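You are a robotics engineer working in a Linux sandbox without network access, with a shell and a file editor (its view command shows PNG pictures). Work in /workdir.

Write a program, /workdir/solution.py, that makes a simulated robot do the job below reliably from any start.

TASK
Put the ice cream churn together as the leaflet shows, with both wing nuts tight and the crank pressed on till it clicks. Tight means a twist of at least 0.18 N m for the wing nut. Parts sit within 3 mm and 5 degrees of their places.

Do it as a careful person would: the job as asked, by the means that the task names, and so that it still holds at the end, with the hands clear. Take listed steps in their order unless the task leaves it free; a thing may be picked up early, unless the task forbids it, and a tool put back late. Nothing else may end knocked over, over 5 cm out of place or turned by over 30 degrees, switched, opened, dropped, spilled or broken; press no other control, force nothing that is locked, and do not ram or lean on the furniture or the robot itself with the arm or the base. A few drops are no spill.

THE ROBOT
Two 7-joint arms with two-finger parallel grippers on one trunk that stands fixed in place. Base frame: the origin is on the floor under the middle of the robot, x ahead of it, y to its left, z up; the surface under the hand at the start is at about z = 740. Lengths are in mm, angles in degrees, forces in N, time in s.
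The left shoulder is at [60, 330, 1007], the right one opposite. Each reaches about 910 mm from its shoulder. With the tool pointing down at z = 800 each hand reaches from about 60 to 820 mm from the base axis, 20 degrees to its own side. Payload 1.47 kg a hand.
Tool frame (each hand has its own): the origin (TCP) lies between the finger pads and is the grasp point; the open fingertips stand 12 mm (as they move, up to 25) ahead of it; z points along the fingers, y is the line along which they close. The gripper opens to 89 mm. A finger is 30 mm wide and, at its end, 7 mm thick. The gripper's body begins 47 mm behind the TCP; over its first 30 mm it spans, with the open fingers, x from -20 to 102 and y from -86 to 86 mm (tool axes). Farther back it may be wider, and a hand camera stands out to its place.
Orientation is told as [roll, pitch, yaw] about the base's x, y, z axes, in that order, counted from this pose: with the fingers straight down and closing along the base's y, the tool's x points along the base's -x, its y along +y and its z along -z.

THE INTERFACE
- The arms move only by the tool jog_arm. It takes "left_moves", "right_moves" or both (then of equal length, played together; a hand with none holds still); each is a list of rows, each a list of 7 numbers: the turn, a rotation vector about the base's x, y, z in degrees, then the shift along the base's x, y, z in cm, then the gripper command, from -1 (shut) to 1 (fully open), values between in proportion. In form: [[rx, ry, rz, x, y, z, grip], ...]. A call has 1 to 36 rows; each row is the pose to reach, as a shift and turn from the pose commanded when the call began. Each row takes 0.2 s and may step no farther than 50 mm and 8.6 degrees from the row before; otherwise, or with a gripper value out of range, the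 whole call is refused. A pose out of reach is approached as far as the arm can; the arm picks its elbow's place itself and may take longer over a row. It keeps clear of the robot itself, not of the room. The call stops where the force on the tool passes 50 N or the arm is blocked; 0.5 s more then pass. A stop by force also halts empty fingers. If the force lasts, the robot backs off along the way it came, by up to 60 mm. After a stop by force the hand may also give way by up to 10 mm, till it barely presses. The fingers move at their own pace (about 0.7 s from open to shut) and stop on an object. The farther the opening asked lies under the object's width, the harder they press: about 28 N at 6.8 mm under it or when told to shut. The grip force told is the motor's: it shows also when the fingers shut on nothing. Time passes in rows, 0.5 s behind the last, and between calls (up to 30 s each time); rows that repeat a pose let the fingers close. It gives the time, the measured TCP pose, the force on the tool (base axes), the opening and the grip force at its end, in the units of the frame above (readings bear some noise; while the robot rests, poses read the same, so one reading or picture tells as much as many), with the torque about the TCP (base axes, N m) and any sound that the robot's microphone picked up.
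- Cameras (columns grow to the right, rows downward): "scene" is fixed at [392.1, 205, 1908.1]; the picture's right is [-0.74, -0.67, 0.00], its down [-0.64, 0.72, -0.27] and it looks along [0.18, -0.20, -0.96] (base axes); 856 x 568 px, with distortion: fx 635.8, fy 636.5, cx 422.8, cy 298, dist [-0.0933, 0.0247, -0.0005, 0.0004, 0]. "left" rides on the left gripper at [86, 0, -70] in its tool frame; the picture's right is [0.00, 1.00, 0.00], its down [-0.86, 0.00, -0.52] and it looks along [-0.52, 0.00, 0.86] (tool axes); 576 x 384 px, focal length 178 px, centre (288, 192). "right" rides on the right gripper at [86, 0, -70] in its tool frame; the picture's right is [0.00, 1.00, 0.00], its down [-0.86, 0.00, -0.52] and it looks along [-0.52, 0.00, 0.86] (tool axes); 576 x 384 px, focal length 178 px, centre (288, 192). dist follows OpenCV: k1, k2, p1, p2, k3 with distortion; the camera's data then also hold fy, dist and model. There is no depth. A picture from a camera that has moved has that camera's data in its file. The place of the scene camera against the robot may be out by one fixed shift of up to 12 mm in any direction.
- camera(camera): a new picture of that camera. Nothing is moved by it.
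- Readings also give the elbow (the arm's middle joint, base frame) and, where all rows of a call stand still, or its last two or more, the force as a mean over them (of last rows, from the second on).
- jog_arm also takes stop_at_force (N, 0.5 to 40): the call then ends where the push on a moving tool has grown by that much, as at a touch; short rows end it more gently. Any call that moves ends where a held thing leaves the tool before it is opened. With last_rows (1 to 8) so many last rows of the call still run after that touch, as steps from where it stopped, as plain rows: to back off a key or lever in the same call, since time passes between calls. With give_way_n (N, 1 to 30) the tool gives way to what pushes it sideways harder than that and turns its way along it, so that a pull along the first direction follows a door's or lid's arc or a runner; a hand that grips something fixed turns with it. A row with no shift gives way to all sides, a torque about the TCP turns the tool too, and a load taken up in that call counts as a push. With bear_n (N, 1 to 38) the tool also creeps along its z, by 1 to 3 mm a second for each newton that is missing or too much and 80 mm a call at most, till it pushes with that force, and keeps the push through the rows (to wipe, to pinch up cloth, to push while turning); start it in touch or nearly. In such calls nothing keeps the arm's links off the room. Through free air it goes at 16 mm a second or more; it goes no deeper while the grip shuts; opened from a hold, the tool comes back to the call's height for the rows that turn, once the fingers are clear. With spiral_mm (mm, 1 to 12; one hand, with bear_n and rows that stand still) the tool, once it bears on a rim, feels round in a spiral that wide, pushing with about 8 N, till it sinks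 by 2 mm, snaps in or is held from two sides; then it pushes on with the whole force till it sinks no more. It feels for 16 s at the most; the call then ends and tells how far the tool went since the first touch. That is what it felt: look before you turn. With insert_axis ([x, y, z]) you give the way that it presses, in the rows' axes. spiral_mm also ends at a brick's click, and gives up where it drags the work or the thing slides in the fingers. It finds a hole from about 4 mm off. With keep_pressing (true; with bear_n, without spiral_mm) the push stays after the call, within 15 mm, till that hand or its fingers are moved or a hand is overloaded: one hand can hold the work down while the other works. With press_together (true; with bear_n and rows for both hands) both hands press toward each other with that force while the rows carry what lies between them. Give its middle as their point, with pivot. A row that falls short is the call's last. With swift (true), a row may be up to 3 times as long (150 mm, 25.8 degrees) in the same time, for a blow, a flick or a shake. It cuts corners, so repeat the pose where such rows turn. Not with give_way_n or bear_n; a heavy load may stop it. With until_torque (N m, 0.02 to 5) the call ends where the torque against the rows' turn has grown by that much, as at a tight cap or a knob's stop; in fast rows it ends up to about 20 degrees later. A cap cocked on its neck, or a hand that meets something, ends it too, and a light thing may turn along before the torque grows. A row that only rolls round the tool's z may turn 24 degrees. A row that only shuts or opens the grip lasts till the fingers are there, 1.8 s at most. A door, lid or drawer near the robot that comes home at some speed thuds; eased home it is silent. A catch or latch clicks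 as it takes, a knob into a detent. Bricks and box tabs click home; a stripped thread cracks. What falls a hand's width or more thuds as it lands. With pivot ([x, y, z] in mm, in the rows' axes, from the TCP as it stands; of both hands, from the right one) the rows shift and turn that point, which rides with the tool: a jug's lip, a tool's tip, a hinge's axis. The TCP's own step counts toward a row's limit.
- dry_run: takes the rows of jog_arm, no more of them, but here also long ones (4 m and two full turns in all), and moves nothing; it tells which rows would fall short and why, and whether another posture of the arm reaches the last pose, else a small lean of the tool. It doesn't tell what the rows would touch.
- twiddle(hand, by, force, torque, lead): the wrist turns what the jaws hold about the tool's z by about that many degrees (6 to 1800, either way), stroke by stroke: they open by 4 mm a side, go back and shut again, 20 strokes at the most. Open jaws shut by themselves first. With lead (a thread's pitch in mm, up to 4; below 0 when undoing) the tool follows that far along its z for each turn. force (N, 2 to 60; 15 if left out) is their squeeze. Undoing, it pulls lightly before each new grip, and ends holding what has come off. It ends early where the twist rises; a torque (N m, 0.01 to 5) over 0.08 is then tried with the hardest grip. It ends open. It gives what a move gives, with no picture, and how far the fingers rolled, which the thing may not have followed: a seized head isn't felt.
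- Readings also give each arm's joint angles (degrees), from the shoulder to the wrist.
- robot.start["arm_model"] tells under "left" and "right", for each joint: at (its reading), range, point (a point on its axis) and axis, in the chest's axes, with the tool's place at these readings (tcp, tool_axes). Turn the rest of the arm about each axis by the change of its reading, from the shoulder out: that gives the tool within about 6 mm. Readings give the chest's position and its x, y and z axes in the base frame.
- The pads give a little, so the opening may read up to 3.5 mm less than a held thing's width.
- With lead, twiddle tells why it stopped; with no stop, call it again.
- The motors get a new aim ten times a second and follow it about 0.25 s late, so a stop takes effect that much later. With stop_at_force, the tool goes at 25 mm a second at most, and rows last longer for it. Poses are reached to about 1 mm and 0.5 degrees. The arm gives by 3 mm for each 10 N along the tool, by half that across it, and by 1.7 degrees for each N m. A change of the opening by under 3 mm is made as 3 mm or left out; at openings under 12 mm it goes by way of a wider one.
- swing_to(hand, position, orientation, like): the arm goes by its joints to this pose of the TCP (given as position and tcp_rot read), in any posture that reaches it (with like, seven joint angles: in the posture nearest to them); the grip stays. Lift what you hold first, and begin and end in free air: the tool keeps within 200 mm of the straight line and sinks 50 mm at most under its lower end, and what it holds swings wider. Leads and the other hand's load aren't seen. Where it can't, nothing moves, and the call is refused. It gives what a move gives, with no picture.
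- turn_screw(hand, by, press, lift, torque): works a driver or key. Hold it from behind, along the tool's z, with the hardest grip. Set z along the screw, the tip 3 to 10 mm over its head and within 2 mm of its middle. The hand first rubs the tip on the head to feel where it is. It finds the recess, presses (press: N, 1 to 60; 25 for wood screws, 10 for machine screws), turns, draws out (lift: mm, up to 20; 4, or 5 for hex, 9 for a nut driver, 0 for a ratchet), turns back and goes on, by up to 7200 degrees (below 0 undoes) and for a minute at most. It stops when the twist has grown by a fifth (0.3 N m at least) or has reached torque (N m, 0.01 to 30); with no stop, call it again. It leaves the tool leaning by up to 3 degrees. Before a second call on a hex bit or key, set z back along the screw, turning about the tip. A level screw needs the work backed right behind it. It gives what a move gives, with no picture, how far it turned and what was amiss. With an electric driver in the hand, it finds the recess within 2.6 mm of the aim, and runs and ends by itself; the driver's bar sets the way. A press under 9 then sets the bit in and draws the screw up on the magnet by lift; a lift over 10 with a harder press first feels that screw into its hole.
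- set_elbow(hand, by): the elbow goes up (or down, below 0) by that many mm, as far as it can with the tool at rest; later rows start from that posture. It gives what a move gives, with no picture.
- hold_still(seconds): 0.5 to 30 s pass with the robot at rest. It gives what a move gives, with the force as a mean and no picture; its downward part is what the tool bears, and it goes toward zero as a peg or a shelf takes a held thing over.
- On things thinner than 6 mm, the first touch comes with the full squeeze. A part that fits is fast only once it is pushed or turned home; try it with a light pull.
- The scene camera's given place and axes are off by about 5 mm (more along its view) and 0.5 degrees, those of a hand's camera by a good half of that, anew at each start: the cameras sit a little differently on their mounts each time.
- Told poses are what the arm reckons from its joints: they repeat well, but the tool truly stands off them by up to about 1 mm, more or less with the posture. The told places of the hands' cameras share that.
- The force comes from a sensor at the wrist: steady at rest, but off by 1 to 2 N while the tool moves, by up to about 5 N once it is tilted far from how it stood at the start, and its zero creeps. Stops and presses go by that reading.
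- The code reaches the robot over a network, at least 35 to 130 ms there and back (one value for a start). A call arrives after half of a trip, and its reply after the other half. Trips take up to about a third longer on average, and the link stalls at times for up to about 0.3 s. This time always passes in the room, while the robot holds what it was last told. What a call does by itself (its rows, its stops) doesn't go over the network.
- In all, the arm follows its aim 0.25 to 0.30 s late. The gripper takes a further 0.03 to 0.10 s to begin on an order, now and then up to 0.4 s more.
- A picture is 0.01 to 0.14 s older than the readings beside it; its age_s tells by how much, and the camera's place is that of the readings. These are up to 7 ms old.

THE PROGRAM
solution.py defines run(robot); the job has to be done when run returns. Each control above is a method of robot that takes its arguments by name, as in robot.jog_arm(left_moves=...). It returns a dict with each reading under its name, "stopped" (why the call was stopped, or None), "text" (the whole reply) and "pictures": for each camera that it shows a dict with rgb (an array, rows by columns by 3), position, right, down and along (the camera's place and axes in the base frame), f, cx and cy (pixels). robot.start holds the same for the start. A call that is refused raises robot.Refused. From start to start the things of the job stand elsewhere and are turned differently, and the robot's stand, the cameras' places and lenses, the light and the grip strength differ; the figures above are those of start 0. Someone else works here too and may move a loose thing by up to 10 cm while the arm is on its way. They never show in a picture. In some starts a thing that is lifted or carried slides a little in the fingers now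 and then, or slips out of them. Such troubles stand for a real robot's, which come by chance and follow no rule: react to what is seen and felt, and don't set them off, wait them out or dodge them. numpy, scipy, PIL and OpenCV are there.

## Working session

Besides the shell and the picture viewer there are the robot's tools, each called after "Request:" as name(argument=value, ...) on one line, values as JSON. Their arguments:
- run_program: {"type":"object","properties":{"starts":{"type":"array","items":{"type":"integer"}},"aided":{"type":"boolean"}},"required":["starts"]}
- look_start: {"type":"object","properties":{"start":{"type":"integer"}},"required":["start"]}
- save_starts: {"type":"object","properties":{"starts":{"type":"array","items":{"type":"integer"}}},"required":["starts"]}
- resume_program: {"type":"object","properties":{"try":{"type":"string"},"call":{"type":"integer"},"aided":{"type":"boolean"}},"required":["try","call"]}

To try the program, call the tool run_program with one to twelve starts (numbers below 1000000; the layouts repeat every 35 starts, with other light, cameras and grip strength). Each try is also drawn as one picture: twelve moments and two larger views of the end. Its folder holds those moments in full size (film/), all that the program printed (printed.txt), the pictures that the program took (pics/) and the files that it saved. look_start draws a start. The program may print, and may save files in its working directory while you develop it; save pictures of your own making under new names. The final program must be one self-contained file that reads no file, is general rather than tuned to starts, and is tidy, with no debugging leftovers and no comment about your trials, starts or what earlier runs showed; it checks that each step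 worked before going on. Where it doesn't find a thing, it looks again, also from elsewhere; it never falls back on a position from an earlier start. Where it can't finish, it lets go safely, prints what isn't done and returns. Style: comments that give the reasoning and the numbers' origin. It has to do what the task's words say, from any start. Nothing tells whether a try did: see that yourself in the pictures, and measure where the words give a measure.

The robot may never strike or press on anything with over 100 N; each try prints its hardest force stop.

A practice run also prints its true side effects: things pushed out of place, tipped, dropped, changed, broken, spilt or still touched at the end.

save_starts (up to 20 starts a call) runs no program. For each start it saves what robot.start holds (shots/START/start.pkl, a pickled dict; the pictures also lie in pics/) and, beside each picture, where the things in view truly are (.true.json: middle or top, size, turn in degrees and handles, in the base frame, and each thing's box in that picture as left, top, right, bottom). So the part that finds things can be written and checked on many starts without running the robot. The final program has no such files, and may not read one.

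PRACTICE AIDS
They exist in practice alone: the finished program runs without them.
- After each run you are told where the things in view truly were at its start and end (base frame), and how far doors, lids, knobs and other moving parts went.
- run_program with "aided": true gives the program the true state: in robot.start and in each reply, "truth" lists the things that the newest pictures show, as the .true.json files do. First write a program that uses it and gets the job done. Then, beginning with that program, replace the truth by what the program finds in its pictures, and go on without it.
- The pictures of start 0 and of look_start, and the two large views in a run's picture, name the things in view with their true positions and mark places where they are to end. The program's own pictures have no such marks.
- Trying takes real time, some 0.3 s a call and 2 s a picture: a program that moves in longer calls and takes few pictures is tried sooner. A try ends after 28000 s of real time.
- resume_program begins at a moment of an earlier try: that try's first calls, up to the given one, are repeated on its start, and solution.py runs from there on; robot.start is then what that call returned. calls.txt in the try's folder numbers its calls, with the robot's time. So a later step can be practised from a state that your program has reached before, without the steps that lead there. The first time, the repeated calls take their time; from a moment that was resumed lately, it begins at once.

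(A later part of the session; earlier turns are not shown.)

```bash
cd /workdir; ls; wc -l src/*; cat build.sh
```

```text
__pycache__
ba.py
build.sh
dev.py
devtail.py
ed.py
ev.sh
exp_four.py
geo.py
layouts.txt
lib.py
lm.py
mont.py
pails.py
pics
runs
shots
solution.py
src
start0
t1.py
t10.py
t11.py
t12.py
t13.py
t2.py
t3.py
t4.py
t5.py
t6.py
t7.py
t8.py
t9.py
t_over.py
v
x_dry.py
x_job.py
x_survey.py
  189 src/10_geometry.py
  149 src/20_models.py
  244 src/30_vision.py
  153 src/40_search.py
  200 src/45_room.py
  171 src/50_arm.py
   96 src/55_route.py
  173 src/60_plan.py
  485 src/70_job.py
 1860 total
#!/bin/bash
# build.sh [tail files...] : solution.py = src + tails
cd /workdir; cat src/[0-9]*.py "$@" > solution.py; python3 -c "import ast;ast.parse(open('solution.py').read())" && wc -l solution.py
```

```bash
cd /workdir; cat src/10_geometry.py src/20_models.py
```

```text
import collections
import contextlib
import functools
import heapq
import itertools
import re

import cv2
import numpy as np
from scipy import ndimage
from scipy.spatial import ConvexHull
from scipy.spatial.transform import Rotation

TABLE = 740.0                       # height of the work top, from the robot's description
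UP = np.array([0.0, 0.0, 1.0])


# ---------------------------------------------------------------- poses (4 x 4, mm and degrees)

def pose(turn=None, place=(0, 0, 0)):
    T = np.eye(4)
    T[:3, :3] = np.eye(3) if turn is None else turn
    T[:3, 3] = place
    return T


def spin(x=0.0, y=0.0, z=0.0):
    """Rotation matrix of a rotation vector."""
    return Rotation.from_rotvec([x, y, z], degrees=True).as_matrix()


def turn_of(R):
    """Rotation vector of a rotation matrix."""
    return Rotation.from_matrix(R).as_rotvec(degrees=True)


def inverse(T):
    return np.linalg.inv(T)


def apply(T, points):
    return np.asarray(points, float) @ T[:3, :3].T + T[:3, 3]


def shifted(T, by):
    return pose(T[:3, :3], T[:3, 3] + by)


def length(v):
    return np.linalg.norm(v, axis=-1)


def unit(v):
    return v / np.maximum(length(v), 1e-9)[..., None]


def azimuth(v):
    return np.degrees(np.arctan2(v[..., 1], v[..., 0]))


def heading(angle):
    return spin(z=angle)[:, 0]


def wrap(angle, period=360.0):
    return (angle + period / 2) % period - period / 2


def lean(T):
    """Angle between a part's own z and the vertical."""
    return np.degrees(np.arccos(np.clip(T[2, 2], -1, 1)))


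# ---------------------------------------------------------------- shapes made of convex solids

def lathe(profile, x=0.0, facets=36):
    """Corners of a solid of revolution about z, from (radius, height) pairs."""
    a = np.arange(facets) * 2 * np.pi / facets
    return np.vstack([np.c_[x + r * np.cos(a), r * np.sin(a), np.full(facets, z)]
                      for r, z in profile])


def slab(outline, thickness):
    """Corners of a plate in the x-z plane, from (x, z) pairs."""
    return np.array([[x, y, z] for x, z in outline for y in (-thickness / 2, thickness / 2)], float)


def block(xs, ys, zs):
    return np.array([[x, y, z] for x in xs for y in ys for z in zs], float)


def around(corners, count):
    """Copies of a solid, evenly spaced about z."""
    return [corners @ spin(z=360 * k / count).T for k in range(count)]


class Shape:
    """Convex solids, each given as (material, corners), with samples of their edges and faces.

    Holes are (x, z, radius, side) of a rim in a face that looks up (side 1) or down (side -1).
    They show as edges but hide nothing.
    """

    def __init__(self, solids, holes=(), spacing=2.0):
        self.solids = [corners for _, corners in solids]
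        self.corners = np.vstack(self.solids)
        self.middle = (self.corners.min(0) + self.corners.max(0)) / 2
        self.radius = length(self.corners - self.middle).max()
        self.planes, edges, faces = [], [], []
        for material, corners in solids:
            hull = ConvexHull(corners)
            self.planes.append(np.unique(hull.equations.round(5), axis=0))
            edges += self._edges(hull, spacing)
            faces += self._faces(hull, material, 2 * spacing)
        for x, z, radius, side in holes:
            for a in np.linspace(0, 360, max(12, int(2 * np.pi * radius / spacing)), False):
                edges.append(((x, 0, z) + radius * heading(a), heading(a + 90), side * UP, side * UP))
        self.edge, self.tangent, self.normal_a, self.normal_b = map(np.array, zip(*edges))
        self.face, self.face_normal, self.material = map(np.array, zip(*faces))
        # Where facets of a round surface meet there is no edge to be seen, save at the outline.
        bend = (self.normal_a * self.normal_b).sum(1)
        self.sharp = (bend < 0.8) | (bend > 0.99999)
        self.skin = np.vstack([self.face, self.edge[self.sharp][::2]])

    @staticmethod
    def _edges(hull, spacing):
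        found = []
        for f, neighbours in enumerate(hull.neighbors):
            for corner, g in enumerate(neighbours):
                a, b = hull.equations[[f, g], :3]
                if g > f and a @ b < 0.9999:
                    p, q = hull.points[np.delete(hull.simplices[f], corner)]
                    n = max(1, round(length(q - p) / spacing))
                    found += [(p + (q - p) * (k + 0.5) / n, unit(q - p), a, b) for k in range(n)]
        return found

    @staticmethod
    def _faces(hull, material, spacing):
        triangles = hull.points[hull.simplices]
        area = length(np.cross(triangles[:, 1] - triangles[:, 0], triangles[:, 2] - triangles[:, 0]))
        random = np.random.default_rng(0)
        chosen = random.choice(len(area), int(hull.area / spacing ** 2) + 1, p=area / area.sum())
        return [(random.dirichlet((1, 1, 1)) @ triangles[k], hull.equations[k, :3], material)
                for k in chosen]

    def hides(self, points, eye, margin=-0.03):
        """Which points have a solid, grown by margin, between them and the eye."""
        hidden = np.zeros(len(points), bool)
        for planes in self.planes:
            near = points @ planes[:, :3].T + planes[:, 3] - margin
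            far = planes[:, :3] @ eye + planes[:, 3] - margin
            crossing = near / np.where(near == far, 1e-9, near - far)
            enters = np.where(near > far, crossing, 0).max(1)
            leaves = np.where(near <= far, crossing, 1).min(1)
            hidden |= np.maximum(enters, 0) < np.minimum(leaves, 1)
        return hidden

    def depth(self, points):
        """How far points lie inside the shape; below 0, about how far outside."""
        return np.max([-(points @ p[:, :3].T + p[:, 3]).max(-1) for p in self.planes], axis=0)

    def visible_edges(self, eye):
        a = ((eye - self.edge) * self.normal_a).sum(1) > 0
        b = ((eye - self.edge) * self.normal_b).sum(1) > 0
        k = np.nonzero((a != b) | (a & self.sharp))[0]
        return k[~self.hides(self.edge[k], eye)]

    def visible_faces(self, eye):
        # Faces seen at a grazing angle lie so near the outline that their colour is mixed.
        k = np.nonzero((unit(eye - self.face) * self.face_normal).sum(1) > 0.25)[0]
        return k[~self.hides(self.face[k], eye)]

    def aspects(self):
        """Directions all round, and for each a few edge and face samples that show from there."""
        k = np.arange(160) + 0.5
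        z, a = 1 - k / 80, k * np.pi * (3 - 5 ** 0.5)                  # a Fibonacci spiral
        ways = np.c_[np.sqrt(1 - z * z) * np.cos(a), np.sqrt(1 - z * z) * np.sin(a), z]
        edges, faces = [], []
        for way in ways:
            eye = self.middle + 300 * way
            k = self.visible_edges(eye)
            run = np.cumsum(length(np.cross(self.tangent[k], way)))
            edges.append(k[np.searchsorted(run, (np.arange(40) + 0.5) / 40 * run[-1])])
            k = self.visible_faces(eye)
            # A small patch of another colour tells as much as a large one.
            share = np.array([(self.material[k] == m).sum() for m in self.material[k]]) ** -0.7
            faces.append(np.random.default_rng(0).choice(k, 24, p=share / share.sum()))
        return ways, np.array(edges), np.array(faces)


# ---------------------------------------------------------------- the gripper

def tip_ahead(opening):
    """How far the fingertips stand ahead of the TCP: they swing on parallel links of 55 mm."""
    return np.sqrt(55 ** 2 - (opening / 2 - 8.2) ** 2) - 30.7


def finger_solids(opening):
    """Pad, back, and links of each finger in the tool frame, as measured in the pictures."""
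    y, z = opening / 2, tip_ahead(opening)

    def across(outline, width):
        return slab(outline, width)[:, [1, 0, 2]]

    finger = [block((-14.8, 14.8), (y, y + 7.5), (z - 33, z)),
              block((-12, 12), (y + 7, y + 11), (z - 40, z - 14)),
              across([(y + 3, z - 33), (y + 11, z - 34), (y + 35, z - 60), (y + 24, z - 69),
                      (y + 3, z - 45)], 24),
              across([(y + 6, z - 40), (y + 16, z - 39), (y + 20, z - 46), (32, -85), (12, -85)], 36),
              across([(y + 35, z - 59), (y + 20, z - 66), (y / 2 + 64, y / 5 - 85), (y / 2 + 45, -92),
                      (35, -92)], 24)]
    return [solid * (1, side, 1) for side in (1, -1) for solid in finger]


HAND_BODY = [np.vstack([block((-25, 25), (-36, 36), (-47,)), block((-30, 30), (-52, 52), (-75,)),
                        block((-38, 38), (-50, 50), (-150,))]),
             block((-56, -34), (-22, 22), (-115, -68))]                 # the box on its side
HAND_CAMERA = [block((70, 106), (-15, 15), (-92, -54)),
               slab([(30, -128), (30, -112), (80, -78), (88, -90)], 16)]
# The wrist's last bend sits 76 mm beside the tool's axis, on whichever side the arm chooses.
WRIST = lathe([(48, -150), (128, -225), (128, -300)], facets=16)


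@functools.lru_cache(None)
def hand_shape(opening):
    """What the hand's own camera sees of it."""
    return Shape([("hand", s) for s in finger_solids(opening) + HAND_BODY[:1]], spacing=30)


@functools.lru_cache(None)
def hand_skin(opening):
    """Points on the fingers, and points on the rest of the hand and wrist, in the tool frame."""
    def skin(solids, spacing):
        shape = Shape([("hand", s) for s in solids], spacing=spacing)
        points = np.vstack([shape.corners, shape.edge[shape.sharp], shape.face])
        return points[shape.depth(points) < 1]
    return (skin(finger_solids(opening), 9),
            np.vstack([skin(HAND_BODY + HAND_CAMERA, 16), skin([WRIST], 32)]))


# ---------------------------------------------------------------- the parts of the churn
# All sizes were measured in close pictures. A part's origin is the middle of its foot.

STUD_X, STUD_TOP = 97.0, 151.3
PAIL_RIM, PAIL_MOUTH, PAIL_HEIGHT, PAIL_FLOOR = 81.0, 72.2, 125.5, 12.0

PAIL_SOLIDS = ([("wood", lathe([(72, 0), (PAIL_RIM, PAIL_HEIGHT)]))]
               + [("blue", s) for s in around(slab([(77, 137), (112, 137), (112, 125), (77, 88)], 30), 2)]
               + [("steel", s) for s in around(lathe([(3, 137), (3, STUD_TOP)], STUD_X, 16), 2)])
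BRIDGE_SOLIDS = [("blue", block((-112, 112), (-16, 16), (0, 8))),
                 ("blue", lathe([(27, 0), (27, 26), (24, 30)])),
                 ("steel", lathe([(5, 30), (5, 42)], facets=16))]
MOUTH = (0, PAIL_HEIGHT, PAIL_MOUTH, 1)

PAIL = Shape(PAIL_SOLIDS, [MOUTH], spacing=3)
BRIDGED_PAIL = Shape(PAIL_SOLIDS + [(m, s + 137 * UP) for m, s in BRIDGE_SOLIDS], [MOUTH], spacing=3)
PAIL_DEPTHS = Shape([("wood", lathe([(72, 0), (79, 100)]))], spacing=30)    # hides what lies deep in it
CAN = Shape([("steel", lathe([(36, 0), (36, 105)])), ("hollow", lathe([(33.4, 104), (33.4, 105.1)]))])
BLADE = slab([(22, 0), (27, 0), (31, 4), (31, 88), (22, 88)], 6)
DASHER = Shape([("steel", lathe([(6, 0), (6, 136), (4.5, 138)], facets=16))]
               + [("wood", s) for s in around(BLADE, 4)]
               + [("steel", block((-22, 22), (-1, 1), (z - 4.7, z + 4.7)) @ spin(z=turn))
                  for z in (11, 45.3, 79.5) for turn in (0, 90)])
LID = Shape([("steel", lathe([(41, 0), (41, 11)])), ("steel", lathe([(14, 11), (14, 25)]))],
            holes=[(0, 25, 6.6, 1)])
BRIDGE = Shape(BRIDGE_SOLIDS,
               holes=[(x, z, 3.8, side) for x in (-STUD_X, STUD_X) for z, side in ((8, 1), (0, -1))])
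WING = slab([(6, 0.5), (17, 11), (17, 19.3), (14, 22.3), (8.7, 21.3), (5.5, 10)], 4)
NUT = Shape([("brass", s) for s in [lathe([(7, 0), (7, 8.7), (5.7, 10)], facets=24)] + around(WING, 2)],
            holes=[(0, 10, 2.7, 1), (0, 0, 2.7, -1)], spacing=1)
CRANK = Shape([("steel", lathe([(12, 0), (12, 17.5)], facets=24)),
               ("steel", block((0, 71), (-7.3, 7.3), (0, 4))),
               ("red", lathe([(8.4, 4), (11.3, 12), (12, 36.5), (5.6, 43.3)], 62, 24))],
              holes=[(0, 0, 5.3, -1)], spacing=1.5)


# Where a part can be pinched: the point midway between the pads, the width there, the part's axis
# that the fingers close along (None: any across its z), how much less it is liked, and whether the
# part can be mounted by it.
Pinch = collections.namedtuple("Pinch", "centre width axis cost mounts", defaults=(None, 0.0, True))


class Part:
    """A part, where it belongs, and where it was last seen.

    period: the turn about its own z after which it looks the same; 0 for a round part.
    rests: the attitudes it can take on the table, the likeliest first, as turns about x, y and z.
    seat: its place in the pail's frame.  entry: how far above that it first meets a close fit.
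    """

    def __init__(self, name, shape, period, rests, pinches, seat=(0, 0, 0), entry=0):
        self.name, self.shape, self.period, self.pinches = name, shape, period, pinches
        self.rests = [spin(x=x) @ spin(y=y) @ spin(z=z) for x, y, z in rests]
        self.seat, self.entry = pose(place=seat), entry
        self.pose = None
        self.seen = False               # whether the pose still holds
        self.handled = self.mounted = self.fast = False     # fast: screwed tight, or clicked home

    def resting(self, turn, place):
        """The pose with that attitude, on the table, with its middle over a place."""
        T = pose(turn, (*(place[:2] - (turn @ self.shape.middle)[:2]), 0))
        T[2, 3] = TABLE - apply(T, self.shape.corners)[:, 2].min()
        return T

    @property
    def middle(self):
        return apply(self.pose, self.shape.middle)

    @property
    def done(self):
        return self.mounted and (self.fast or self.shape is not NUT)

    @property
    def on_table(self):
        return apply(self.pose, self.shape.corners)[:, 2].min() < TABLE + 4


def make_parts():
    """The pail, then the parts in the leaflet's order. The slanted rests follow from the outlines."""
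    upright, on_side, upside_down = (0, 0, 0), (90, 0, 0), (180, 0, 0)
    nuts = [Part(f"{side} wing nut", NUT, 180,
                 [on_side, (90, 0, 17), (90, 0, -17), (113, 0, 0), upright, upside_down],
                 [Pinch((0, 0, 15), 34, 0), Pinch((0, 0, 11), 22, 2, 2, False)], (x, 0, STUD_TOP), 0)
            for side, x in (("right", STUD_X), ("left", -STUD_X))]
    return [Part("pail", PAIL, 180, [upright], []),
            Part("can", CAN, 0, [upright, on_side, upside_down],
                 [Pinch((0, 0, z), 72, None, cost) for z, cost in ((94, 0), (75, 0.2), (52, 0.4), (20, 0.4))],
                 (0, 0, PAIL_FLOOR), 16),
            Part("dasher", DASHER, 90, [upright, (90, 0, 45)], [Pinch((0, 0, 124), 12)], (0, 0, 15), 102),
            Part("lid", LID, 0, [upright, upside_down, on_side],
                 [Pinch((0, 0, 21), 28), Pinch((0, 0, 5.5), 82, None, 3, False)], (0, 0, 109), 40),
            Part("bridge", BRIDGE, 180, [upright, (90, 0, 5.6), (90, 0, -5.6), (148, -16, 0), (148, 16, 0)],
                 [Pinch((0, 0, 20), 54, 0), Pinch((0, 0, 20), 54, None, 1.5)], (0, 0, 137), 16),
            *nuts,
            Part("crank", CRANK, 360, [on_side, upright, (-90, 0, 0), (180, 23, 0)],
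                 [Pinch((0, 0, 13), 24, 0), Pinch((0, 0, 13), 24, None, 1), Pinch((62, 0, 25), 24, None, 1, False),
                  Pinch((31, 0, 2), 4, 2, 2, False)], (0, 0, 167), 12)]
```

```bash
cd /workdir; ./build.sh devtail.py x_job.py; cat src/50_arm.py src/55_route.py src/60_plan.py
```

```text
1936 solution.py


# ---------------------------------------------------------------- the arms

class Setback(Exception):
    """A step did not go as planned: look again and plan anew."""


def attitude(az, tilt, roll=0.0):
    """The tool's turn: its camera faces az, and tilt swings the fingers from straight down that way."""
    angles = np.stack(np.broadcast_arrays(az, roll, -tilt), -1)
    return Rotation.from_euler("ZXY", angles, degrees=True).as_matrix() * (1, -1, -1)


def angles_of(T):
    az, roll, nod = Rotation.from_matrix(T[:3, :3] * (1, -1, -1)).as_euler("ZXY", degrees=True)
    return np.array([az, -nod, roll])


def poses_of(stances):
    """Tool poses from stances: rows of x, y, z, azimuth, tilt and roll."""
    poses = np.tile(np.eye(4), (len(stances), 1, 1))
    poses[:, :3, :3], poses[:, :3, 3] = attitude(*stances[:, 3:].T), stances[:, :3]
    return poses


def rows_through(stances):
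    """Poses from the first stance through the others, within the 50 mm and 8.6 degrees of a row."""
    rows = []
    for a, b in zip(stances, stances[1:]):
        count = int(max(length(b[:3] - a[:3]) / 35, np.abs(b[3:] - a[3:]).sum() / 8)) + 1
        rows += [*np.linspace(a, b, count + 1)[1:], b]          # the arm follows a row late
    return list(poses_of(np.array(rows)))


# The joints at the parking place with the elbow up and the wrist unwound; both arms read alike.
PARKED_JOINTS = [-32, -39, 0, 137, 0, 82, -32]


class Arm:
    """One arm: its readings, the pose last commanded, what it holds, and moves along straight lines."""

    def __init__(self, robot, side):
        self.robot, self.side = robot, side
        self.sign = 1 if side == "left" else -1
        self.shoulder = np.add(robot.start["chest position"], (60, 330 * self.sign, 0))
        self.home = pose(attitude(0, 0), (300, 480 * self.sign, 1050))      # clear of the other arm
        self.reply = robot.start
        self.aim = self.pose
        self.grip = 1.0
        self.mount, self.table_colour = CAMERA_MOUNT, None
        # The last joint tells which way round the wrist is wound.
        self.wound = self.outward(self.aim[:3, 3]) + self.sign * self.reading("joint angles")[6]
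        self.part = self.hold = self.held_width = None      # hold: the part's pose in the tool frame
        self.clicked = False
        self.failed = []                                    # poses at which something went wrong

    def reading(self, name):
        return np.array(self.reply[f"{self.side}_{name}"])

    @property
    def pose(self):
        turn = Rotation.from_euler("xyz", self.reading("tcp_rot"), degrees=True).as_matrix()
        return pose(turn * (-1, 1, -1), self.reading("position"))

    @property
    def opening(self):
        return float(self.reading("opening"))

    def outward(self, place):
        return azimuth(place - self.shoulder)

    def stance(self, T, near=None):
        """Place and angles of a pose. The wrist never winds past facing its shoulder."""
        az, tilt, roll = angles_of(T)
        near = self.outward(T[:3, 3]) if near is None else near
        return np.array([*T[:3, 3], near + wrap(az - near), tilt, roll])

    def strain(self, poses):
        """How awkward tool poses are: 0 if they are easy, infinite if they are out of reach.

        The arm's model puts the wrist's bend 247 mm behind the TCP and 76 mm beside the tool's
        axis, and at most 648 mm from the shoulder.
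        """
        turns, along, places = poses[..., :3, :3], poses[..., :3, 2], poses[..., :3, 3]
        wrist = places - 247 * along
        back = self.shoulder - wrist
        behind = (back * along).sum(-1)
        span = np.hypot(behind, length(back - behind[..., None] * along) - 76)
        wound = np.abs(wrap(azimuth(turns[..., 1]) + 90 - self.outward(places)))
        steep = along[..., 2] < -0.8
        possible = ((span > 190) & (span < 643) & (wound < np.where(steep, 155, 100))
                    & (wrist[..., 0] > 170))                                    # the trunk is there
        cost = (wound / 100) ** 2 + ramp(span, 600, 643) + ramp(span, 260, 190) + ramp(wrist[..., 0], 260, 170)
        for T in self.failed:
            alike = (turns * T[:3, :3]).sum((-2, -1)) > 2.8                     # within 26 degrees
            cost = cost + 1.5 * (alike & (length(places - T[:3, 3]) < 70))
        return np.where(possible, cost, np.inf)

    def moves(self, poses):
        """The poses as the robot takes them."""
        return {f"{self.side}_moves": [[*turn_of(T[:3, :3] @ self.aim[:3, :3].T).tolist(),
                                        *((T[:3, 3] - self.aim[:3, 3]) / 10).tolist(), self.grip] for T in poses]}

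    def reaches(self, poses):
        """How many of the poses, played in turn, the robot itself expects to reach."""
        asked = np.unique(np.linspace(0, len(poses) - 1, 36).round().astype(int))
        reply = self.robot.dry_run(**self.moves([poses[k] for k in asked]))
        row = re.search(r"\d+", reply.get(f"{self.side} hand would fall short", ""))
        return asked[int(row[0]) - 1] if row else len(poses)

    def jog(self, poses, **options):
        """Play the poses; True if the call was stopped on the way."""
        self.reply = self.robot.jog_arm(**self.moves(poses), **options)
        self.clicked |= bool(re.search("snap|click", str(self.reply.get("heard"))))
        stopped = self.reply["stopped"]
        pushing = length(self.reading("wrist_force")) > 7                # the arm gives by 0.3 mm a newton
        arrived = not stopped and (pushing or length(poses[-1][:3, 3] - self.pose[:3, 3]) < 3)
        for T in poses if arrived else poses[:len(poses) // 2] + [self.pose]:
            self.wound += wrap(angles_of(T)[0] - self.wound)
        # After a stop, the robot takes the pose that it has as the one commanded.
        self.aim = poses[-1] if arrived else self.pose
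        if self.part and ("left the tool" in (stopped or "") or self.opening < self.held_width - 5):
            part, self.part = self.part, None
            part.pose, part.seen = self.pose @ self.hold, False
            raise Setback("it slipped out of the fingers")
        return bool(stopped)

    def play(self, poses):
        """Move through free air; False if the arm falls short on the way."""
        for k in range(0, len(poses), 22):                # under half a turn in each call
            if self.jog(poses[k:k + 22]):
                self.failed.append(poses[-1])
                raise Setback("the arm met something")
            if self.aim is not poses[k:k + 22][-1]:
                return False
        return True

    def go(self, goal):
        """Move in a straight line."""
        for _ in range(2):
            if self.play(rows_through([self.stance(self.aim, self.wound), self.stance(goal)])):
                return
        self.failed.append(goal)
        raise Setback("the arm fell short")

    def feel(self, goal, force, step=4.0):
        """Move slowly until the push has grown by force; True if it touched."""
        count = min(36, int(length(goal[:3, 3] - self.aim[:3, 3]) / step) + 1)
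        poses = [shifted(goal, (self.aim - goal)[:3, 3] * k / count) for k in range(count)]
        return self.jog(poses[::-1], stop_at_force=force)

    def open(self, width):
        """Set the fingers' opening; 0 squeezes whatever lies between them."""
        self.grip = float(np.clip(width / 44.45 - 1, -1, 1))
        self.jog([self.aim])

    def unwind(self):
        """At the parking place: go back to the usual posture if the elbow or the wrist has flipped."""
        if np.abs(self.reading("joint angles") - PARKED_JOINTS).max() > 70:
            with contextlib.suppress(self.robot.Refused):
                self.reply = self.robot.swing_to(hand=self.side, position=self.home[:3, 3].tolist(),
                                                 orientation=[0, 0, 180], like=PARKED_JOINTS)
                self.aim, self.wound = self.pose, 0.0

    def picture(self):
        picture = self.robot.camera(camera=self.side)["pictures"][self.side]
        view = View(picture, self.pose[:3, 3], self.opening)
        view.set_mount(self.mount)
        view.table_colour = self.table_colour
        return view


# ---------------------------------------------------------------- ways through the free air

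def heights_under(heights, poses, skin):
    """For each pose and each point of a skin: the height maps' values there, less the point's height."""
    points = skin @ poses[:, :3, :3].transpose(0, 2, 1) + poses[:, None, :3, 3]
    return heights[cell_of(points)] - points[..., 2:]


class Router:
    """Finds short ways for a hand, and for a part in it, that keep well clear of all things."""

    SCALE = np.array([1, 1, 1, 1.5, 1.5, 1.5])      # a degree moves the hand's outline by about 1.5 mm

    def __init__(self, room, arm, opening, part=None, hold=None):
        self.arm = arm
        self.heights = np.maximum(room.heights(but=part), TABLE) + 0.7 * np.array(MARGINS, np.float32)
        self.skin = np.vstack([skin[::2] for skin in hand_skin(10 * round(opening / 10))])
        self.load, self.shunned = None, []
        if part:
            load = part.shape.skin[::len(part.shape.skin) // 150]
            self.skin = np.vstack([self.skin, apply(hold, load)])
            self.load, self.pail = apply(hold, part.shape.middle), room.pail.pose[:2, 3]

    def lifts(self, poses):
        """How much each pose must be raised to keep the widest margin."""
        return np.maximum(heights_under(self.heights, poses, self.skin)[..., -1].max(1), 0)

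    def inside(self, poses):
        """How many of the skin's points lie within each margin."""
        return (heights_under(self.heights, poses, self.skin) > 0).sum(1)

    def hazard(self, stances):
        """What a millimetre of the way costs there, beyond its length."""
        poses = poses_of(stances)
        cost = np.log1p(self.inside(poses)) @ (20, 3, 1, 0.5) + np.clip(self.arm.strain(poses) - 1.8, 0, 100)
        for stance in self.shunned:
            cost += 10 * ramp(length((stances - stance) * self.SCALE), 110, 40)
        if self.load is not None:
            # What falls into the pail is hard to get out, so a load goes round it where it can.
            cost += 6 * ramp(length((poses[:, :3, :3] @ self.load + poses[:, :3, 3])[:, :2] - self.pail), 150, 80)
        return cost

    def cheapest(self, stances):
        """The cheapest way from the first stance to the second, by any of the others, and its mean hazard.

        This is an A* search that prices a leg only when its turn has come.
        """
        gap = length((stances[:, None] - stances) * self.SCALE)
        queue, before = [(0.0, 0.0, 0, 0, True)], {}
        while 1 not in before:
            _, cost, k, parent, priced = heapq.heappop(queue)
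            if k not in before and priced:
                before[k] = parent
                for j in range(len(stances)):
                    heapq.heappush(queue, (cost + gap[k, j] + gap[j, 1], cost, j, k, False))
            elif k not in before:
                leg = np.linspace(stances[parent], stances[k], int(gap[parent, k] / 12) + 3)
                hazard = self.hazard(leg)
                cost += gap[parent, k] * (1 + (hazard[1:] + hazard[:-1]).mean() / 2)
                heapq.heappush(queue, (cost + gap[k, 1], cost, k, parent, True))
        way = [1]
        while way[0]:
            way.insert(0, before[way[0]])
        return stances[way], cost / max(gap[0, 1], 1) - 1

    def route(self, start, goal):
        """Rows between two stances. Corners are tried at random, first far and wide, then near the best."""
        random = np.random.default_rng(len(self.shunned))
        ends = np.array([start, goal])
        way, hazard = self.cheapest(ends)
        corners = np.vstack([ends + (0, 0, rise, 0, 0, 0) for rise in (25, 60, 120)])
        for spread in (1.0, 0.5, 0.25) if hazard > 0.01 else ():
            share = random.uniform(-0.2, len(way) - 0.8, 120)
            tried = np.array([np.interp(share, range(len(way)), column) for column in way.T]).T
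            tried += spread * random.normal(size=tried.shape) * (80, 80, 25, 25, 12, 0)
            tried[::2, 2] += self.lifts(poses_of(tried[::2])) + random.uniform(0, 25 * spread, 60)
            tried = tried[np.argsort(self.hazard(tried).round(), kind="stable")[:25]]
            way, _ = self.cheapest(np.vstack([ends, corners, tried]))
            corners = way[1:-1]
        return rows_through(way)

    def way(self, goal, before=(), after=()):
        """Rows to a goal that touch nothing, and that the arm can play between the poses before and after."""
        arm = self.arm
        start = arm.stance(before[-1]) if before else arm.stance(arm.aim, arm.wound)
        for _ in range(4):
            rows = self.route(start, arm.stance(goal))
            touching = self.inside(np.array([*poses_of(start[None]), *rows]))[:, 0]
            reached = arm.reaches([*before, *rows, *after]) - len(before)
            if reached == len(rows) + len(after) and touching.max() <= touching[[0, -1]].max() + 1:
                return rows
            self.shunned.append(arm.stance(rows[np.clip(reached, 0, len(rows) // 2)]))
        arm.failed.append([goal, *after][-1])
        raise Setback("there is no free way")


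# ---------------------------------------------------------------- planning a pick and a put

# A part is turned up by tilting the hand between pick and put. pick and put are poses of the tool,
# hold is the part's pose in the tool frame, and target its pose after the move.
Move = collections.namedtuple("Move", "cost arm pinch pick hold put target mounts")


def opening_for(pinch):
    return min(pinch.width + 16, 89)


def crowding(heights, opening, poses):
    """For tool poses: 0 with the widest margin round the hand, more with less, infinite with none."""
    fingers, rest = hand_skin(opening)
    kept = (heights_under(heights, poses, np.vstack([fingers, rest])) < 0).all(1).sum(1)
    # The fingertips may come right down to the table, the rest of the hand only near it.
    for skin, least in ((fingers, 0.3), (rest, 5)):
        kept[(poses[:, 2, :3] @ skin.T).min(1) + poses[:, 2, 3] < TABLE + least] = 0
    return np.array([np.inf, 2.0, 1.0, 0.3, 0.0])[kept]


def comes_round(part, T, pinch, tool):
    """Whether the open hand can come straight down to the tool pose, and close, without touching the part."""
    fingers, rest = hand_skin(opening_for(pinch))
    closing = fingers + (0, 0, tip_ahead(pinch.width) - tip_ahead(opening_for(pinch)))
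    points = apply(tool, np.vstack([fingers, closing, rest]))
    points = apply(inverse(T), np.vstack([points + lift * UP for lift in (0, 15, 40)]))
    points = points[length(points - part.shape.middle) < part.shape.radius + 2]
    return len(points) == 0 or part.shape.depth(points).max() < -1.2


def squared(hold, pinch):
    """A part's pose in the tool frame, once the fingers have centred it and set it square."""
    centre, axis = apply(hold, pinch.centre), hold[:3, 2]
    turn = np.cross(axis, unit(axis * ((0, 1, 0) if pinch.axis == 2 else (1, 0, 1))))
    return nudge((0, -centre[1], 0), unit(turn) * np.degrees(np.arcsin(min(length(turn), 1))), centre) @ hold


def picks(part, T, pinch, arm):
    """Ways to take a pinch: their costs and their stances."""
    if pinch.axis is not None:
        across = T[:3, pinch.axis]
    else:
        across = np.cross(UP, T[:3, 2]) if 8 < lean(T) < 172 else None
    if across is None:
        azimuths = arm.outward(T[:3, 3]) + np.arange(-180, 180, 15)
    else:
        azimuths = azimuth(across) + np.array([-90, 90] if abs(across[2]) < 0.45 else [])
    # Round something that lies on its side, the hand may roll to reach farther.
    rolls = (0, 18, -18, 36, -36) if pinch.axis is None and abs(lean(T) - 90) < 10 else (0,)
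    # The pinch lies depth behind the fingertips, and beside the pads' middle.
    az, tilt, roll, beside, depth = (a.ravel() for a in np.meshgrid(
        azimuths, np.arange(-35, 66, 5), rolls, (0, 3, -3, 7, -7, 10, -10), (13, 10, 7, 4)))
    if not len(az):
        return np.zeros(0), np.zeros((0, 6))
    turns, centre = attitude(az, tilt, roll), apply(T, pinch.centre)
    x_up, y_up, z_up = turns[:, 2].T
    corner = 14.8 * np.abs(x_up) + (opening_for(pinch) / 2 + 7.5) * np.abs(y_up)
    to_table = (centre[2] - TABLE - 0.6 - corner - beside * x_up) / -z_up
    keep = (to_table > 2) & ((depth <= to_table) | (depth == 13)) & (np.abs(beside) <= 3 + np.abs(tilt) / 3)
    depth = np.minimum(depth, to_table)
    contact = np.c_[beside, np.zeros(len(az)), tip_ahead(pinch.width) - depth]
    stances = np.c_[centre - np.einsum("nij,nj->ni", turns, contact), az, tilt, roll]
    # The camera looks best at a slight tilt; a shallow pinch is a weak one.
    # If the pinch's line slants, its lower end is reached that much less.
    slant = 0 if across is None else abs(across[2]) * pinch.width / 2
    cost = (pinch.cost + np.abs(tilt - 5) / 60 + np.abs(roll) / 20 + (beside / 12) ** 2
            + 14 / np.maximum(depth - slant + 1.5, 0.5)
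            + np.maximum(*(arm.strain(poses_of(stances + (0, 0, rise, 0, 0, 0))) for rise in (0, 50))))
    keep &= np.isfinite(cost)
    return cost[keep], stances[keep]


class Planner:
    """Finds the next pick and put that brings a part nearer to its seat."""

    def __init__(self, room, arms, part):
        self.part, self.arms = part, arms
        self.seat = room.pail.pose @ part.seat
        self.heights = room.heights(but=part)
        self.spots = room.free_spots(part)
        self.rise = room.rise(part)

    def next_move(self, T):
        """Mount the part; else turn it up; else lay it where one of these can be done."""
        move = self.progress(T)
        if move or not self.best(T, None, self.lying(T, self.spots, range(0, 360, 45))):
            return move
        # It is easiest to take with its top pointing away from the robot.
        for target in self.lying(T, self.spots, (0, 45, -45, 90, -90)):
            move = self.best(T, None, target[None])
            if move and self.progress(target):
                return move
        return None

    def lying(self, T, spots, yaws):
        """Poses of the part on those spots, resting as it does now, and with its top at those headings."""
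        now = azimuth(T[:3, 2 if 12 < lean(T) < 168 else 0])
        return np.array([self.part.resting(spin(z=yaw - now) @ T[:3, :3], spot) for spot in spots for yaw in yaws])

    def progress(self, T):
        move = self.best(T, 0, None)
        if not move and lean(T) > 20:
            move = self.best(T, 0, self.spots)
        if not move and lean(T) > 100:
            move = self.best(T, 90, self.spots)
        return move

    def best(self, T, slant, places):
        """The cheapest move that leaves the part's axis at that slant (None: as it is).

        places: None for its seat, spots on the table, or with no slant given the very poses.
        """
        mounts, best = places is None, Move(np.inf, *[None] * 7)
        # Only a nut, which sits high and at the churn's side, is put on with the hand near level.
        steepest = 72 if not mounts else 91 if self.part.shape is NUT else 36
        for arm, pinch in itertools.product(self.arms, self.part.pinches):
            if slant is not None and (pinch.axis == 2 or (mounts and not pinch.mounts)) or not (mounts or len(places)):
                continue
            costs, stances = picks(self.part, T, pinch, arm)
            az, tilt = stances[:, 3], stances[:, 4]
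            now = np.degrees(np.arctan2(T[0, 2] * np.cos(np.radians(az)) + T[1, 2] * np.sin(np.radians(az)), T[2, 2]))
            nod = 0 * now if slant is None else now - np.copysign(slant, now)
            costs[(tilt + nod < -36) | (tilt + nod > steepest)] = np.inf
            puts = collections.Counter()
            for k in np.argsort(costs):
                if costs[k] >= best.cost:
                    break
                # Picks that differ by a few mm fare alike: a handful of each attitude will do.
                angles, pick = tuple(stances[k, 3:]), poses_of(stances[k:k + 1])[0]
                cost = np.inf if puts[angles] > 5 else costs[k] + crowding(self.heights, opening_for(pinch), pick[None])[0]
                if cost >= best.cost or not comes_round(self.part, T, pinch, pick):
                    continue
                puts[angles] += 1
                hold = inverse(pick) @ T
                if slant is None:
                    targets = places
                else:
                    hold = squared(hold, pinch)
                    turn = attitude(az[k], nod[k]) @ attitude(az[k], 0).T @ (pick @ hold)[:3, :3]
                    targets = self.targets(turn, places)
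                more, target = self.best_put(arm, pinch, targets, hold, mounts)
                if cost + more < best.cost:
                    best = Move(cost + more, arm, pinch, pick, hold, target @ inverse(hold), target, mounts)
        return best if best.arm else None

    def targets(self, turn, spots):
        """Poses of the part in that attitude, at all the headings that will do."""
        if spots is not None:
            here = self.part.resting(turn, np.zeros(2))
            here = [pose(spin(z=yaw)) @ here for yaw in range(0, 360, 20)]
            return np.array([shifted(T, (*spot, 0)) for spot in spots for T in here])
        period = self.part.period if self.part.period and self.part.shape is not NUT else 15
        return np.array([self.seat @ pose(spin(z=yaw)) for yaw in range(0, 360, period)])

    def best_put(self, arm, pinch, targets, hold, mounts):
        tools = targets @ inverse(hold)
        raised = tools.copy()
        raised[:, 2, 3] += self.rise if mounts else 50
        cost = np.maximum(arm.strain(tools), arm.strain(raised))
        if not mounts:
            # Better spots come first. A part left near its final heading needs less winding afterwards.
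            cost += np.linspace(0, 0.8, len(cost))
            cost += np.abs(wrap(azimuth(targets[:, :3, 0]) - azimuth(self.seat[:3, 0]), self.part.period or 1)) / 80
        k = np.argsort(cost)[:30]
        k = k[np.isfinite(cost[k])]
        if not len(k):
            return np.inf, None
        cost = cost[k] + np.maximum(*(crowding(self.heights, opening, tools[k])
                                      for opening in (pinch.width, opening_for(pinch))))
        return cost.min(), targets[k[cost.argmin()]]
```

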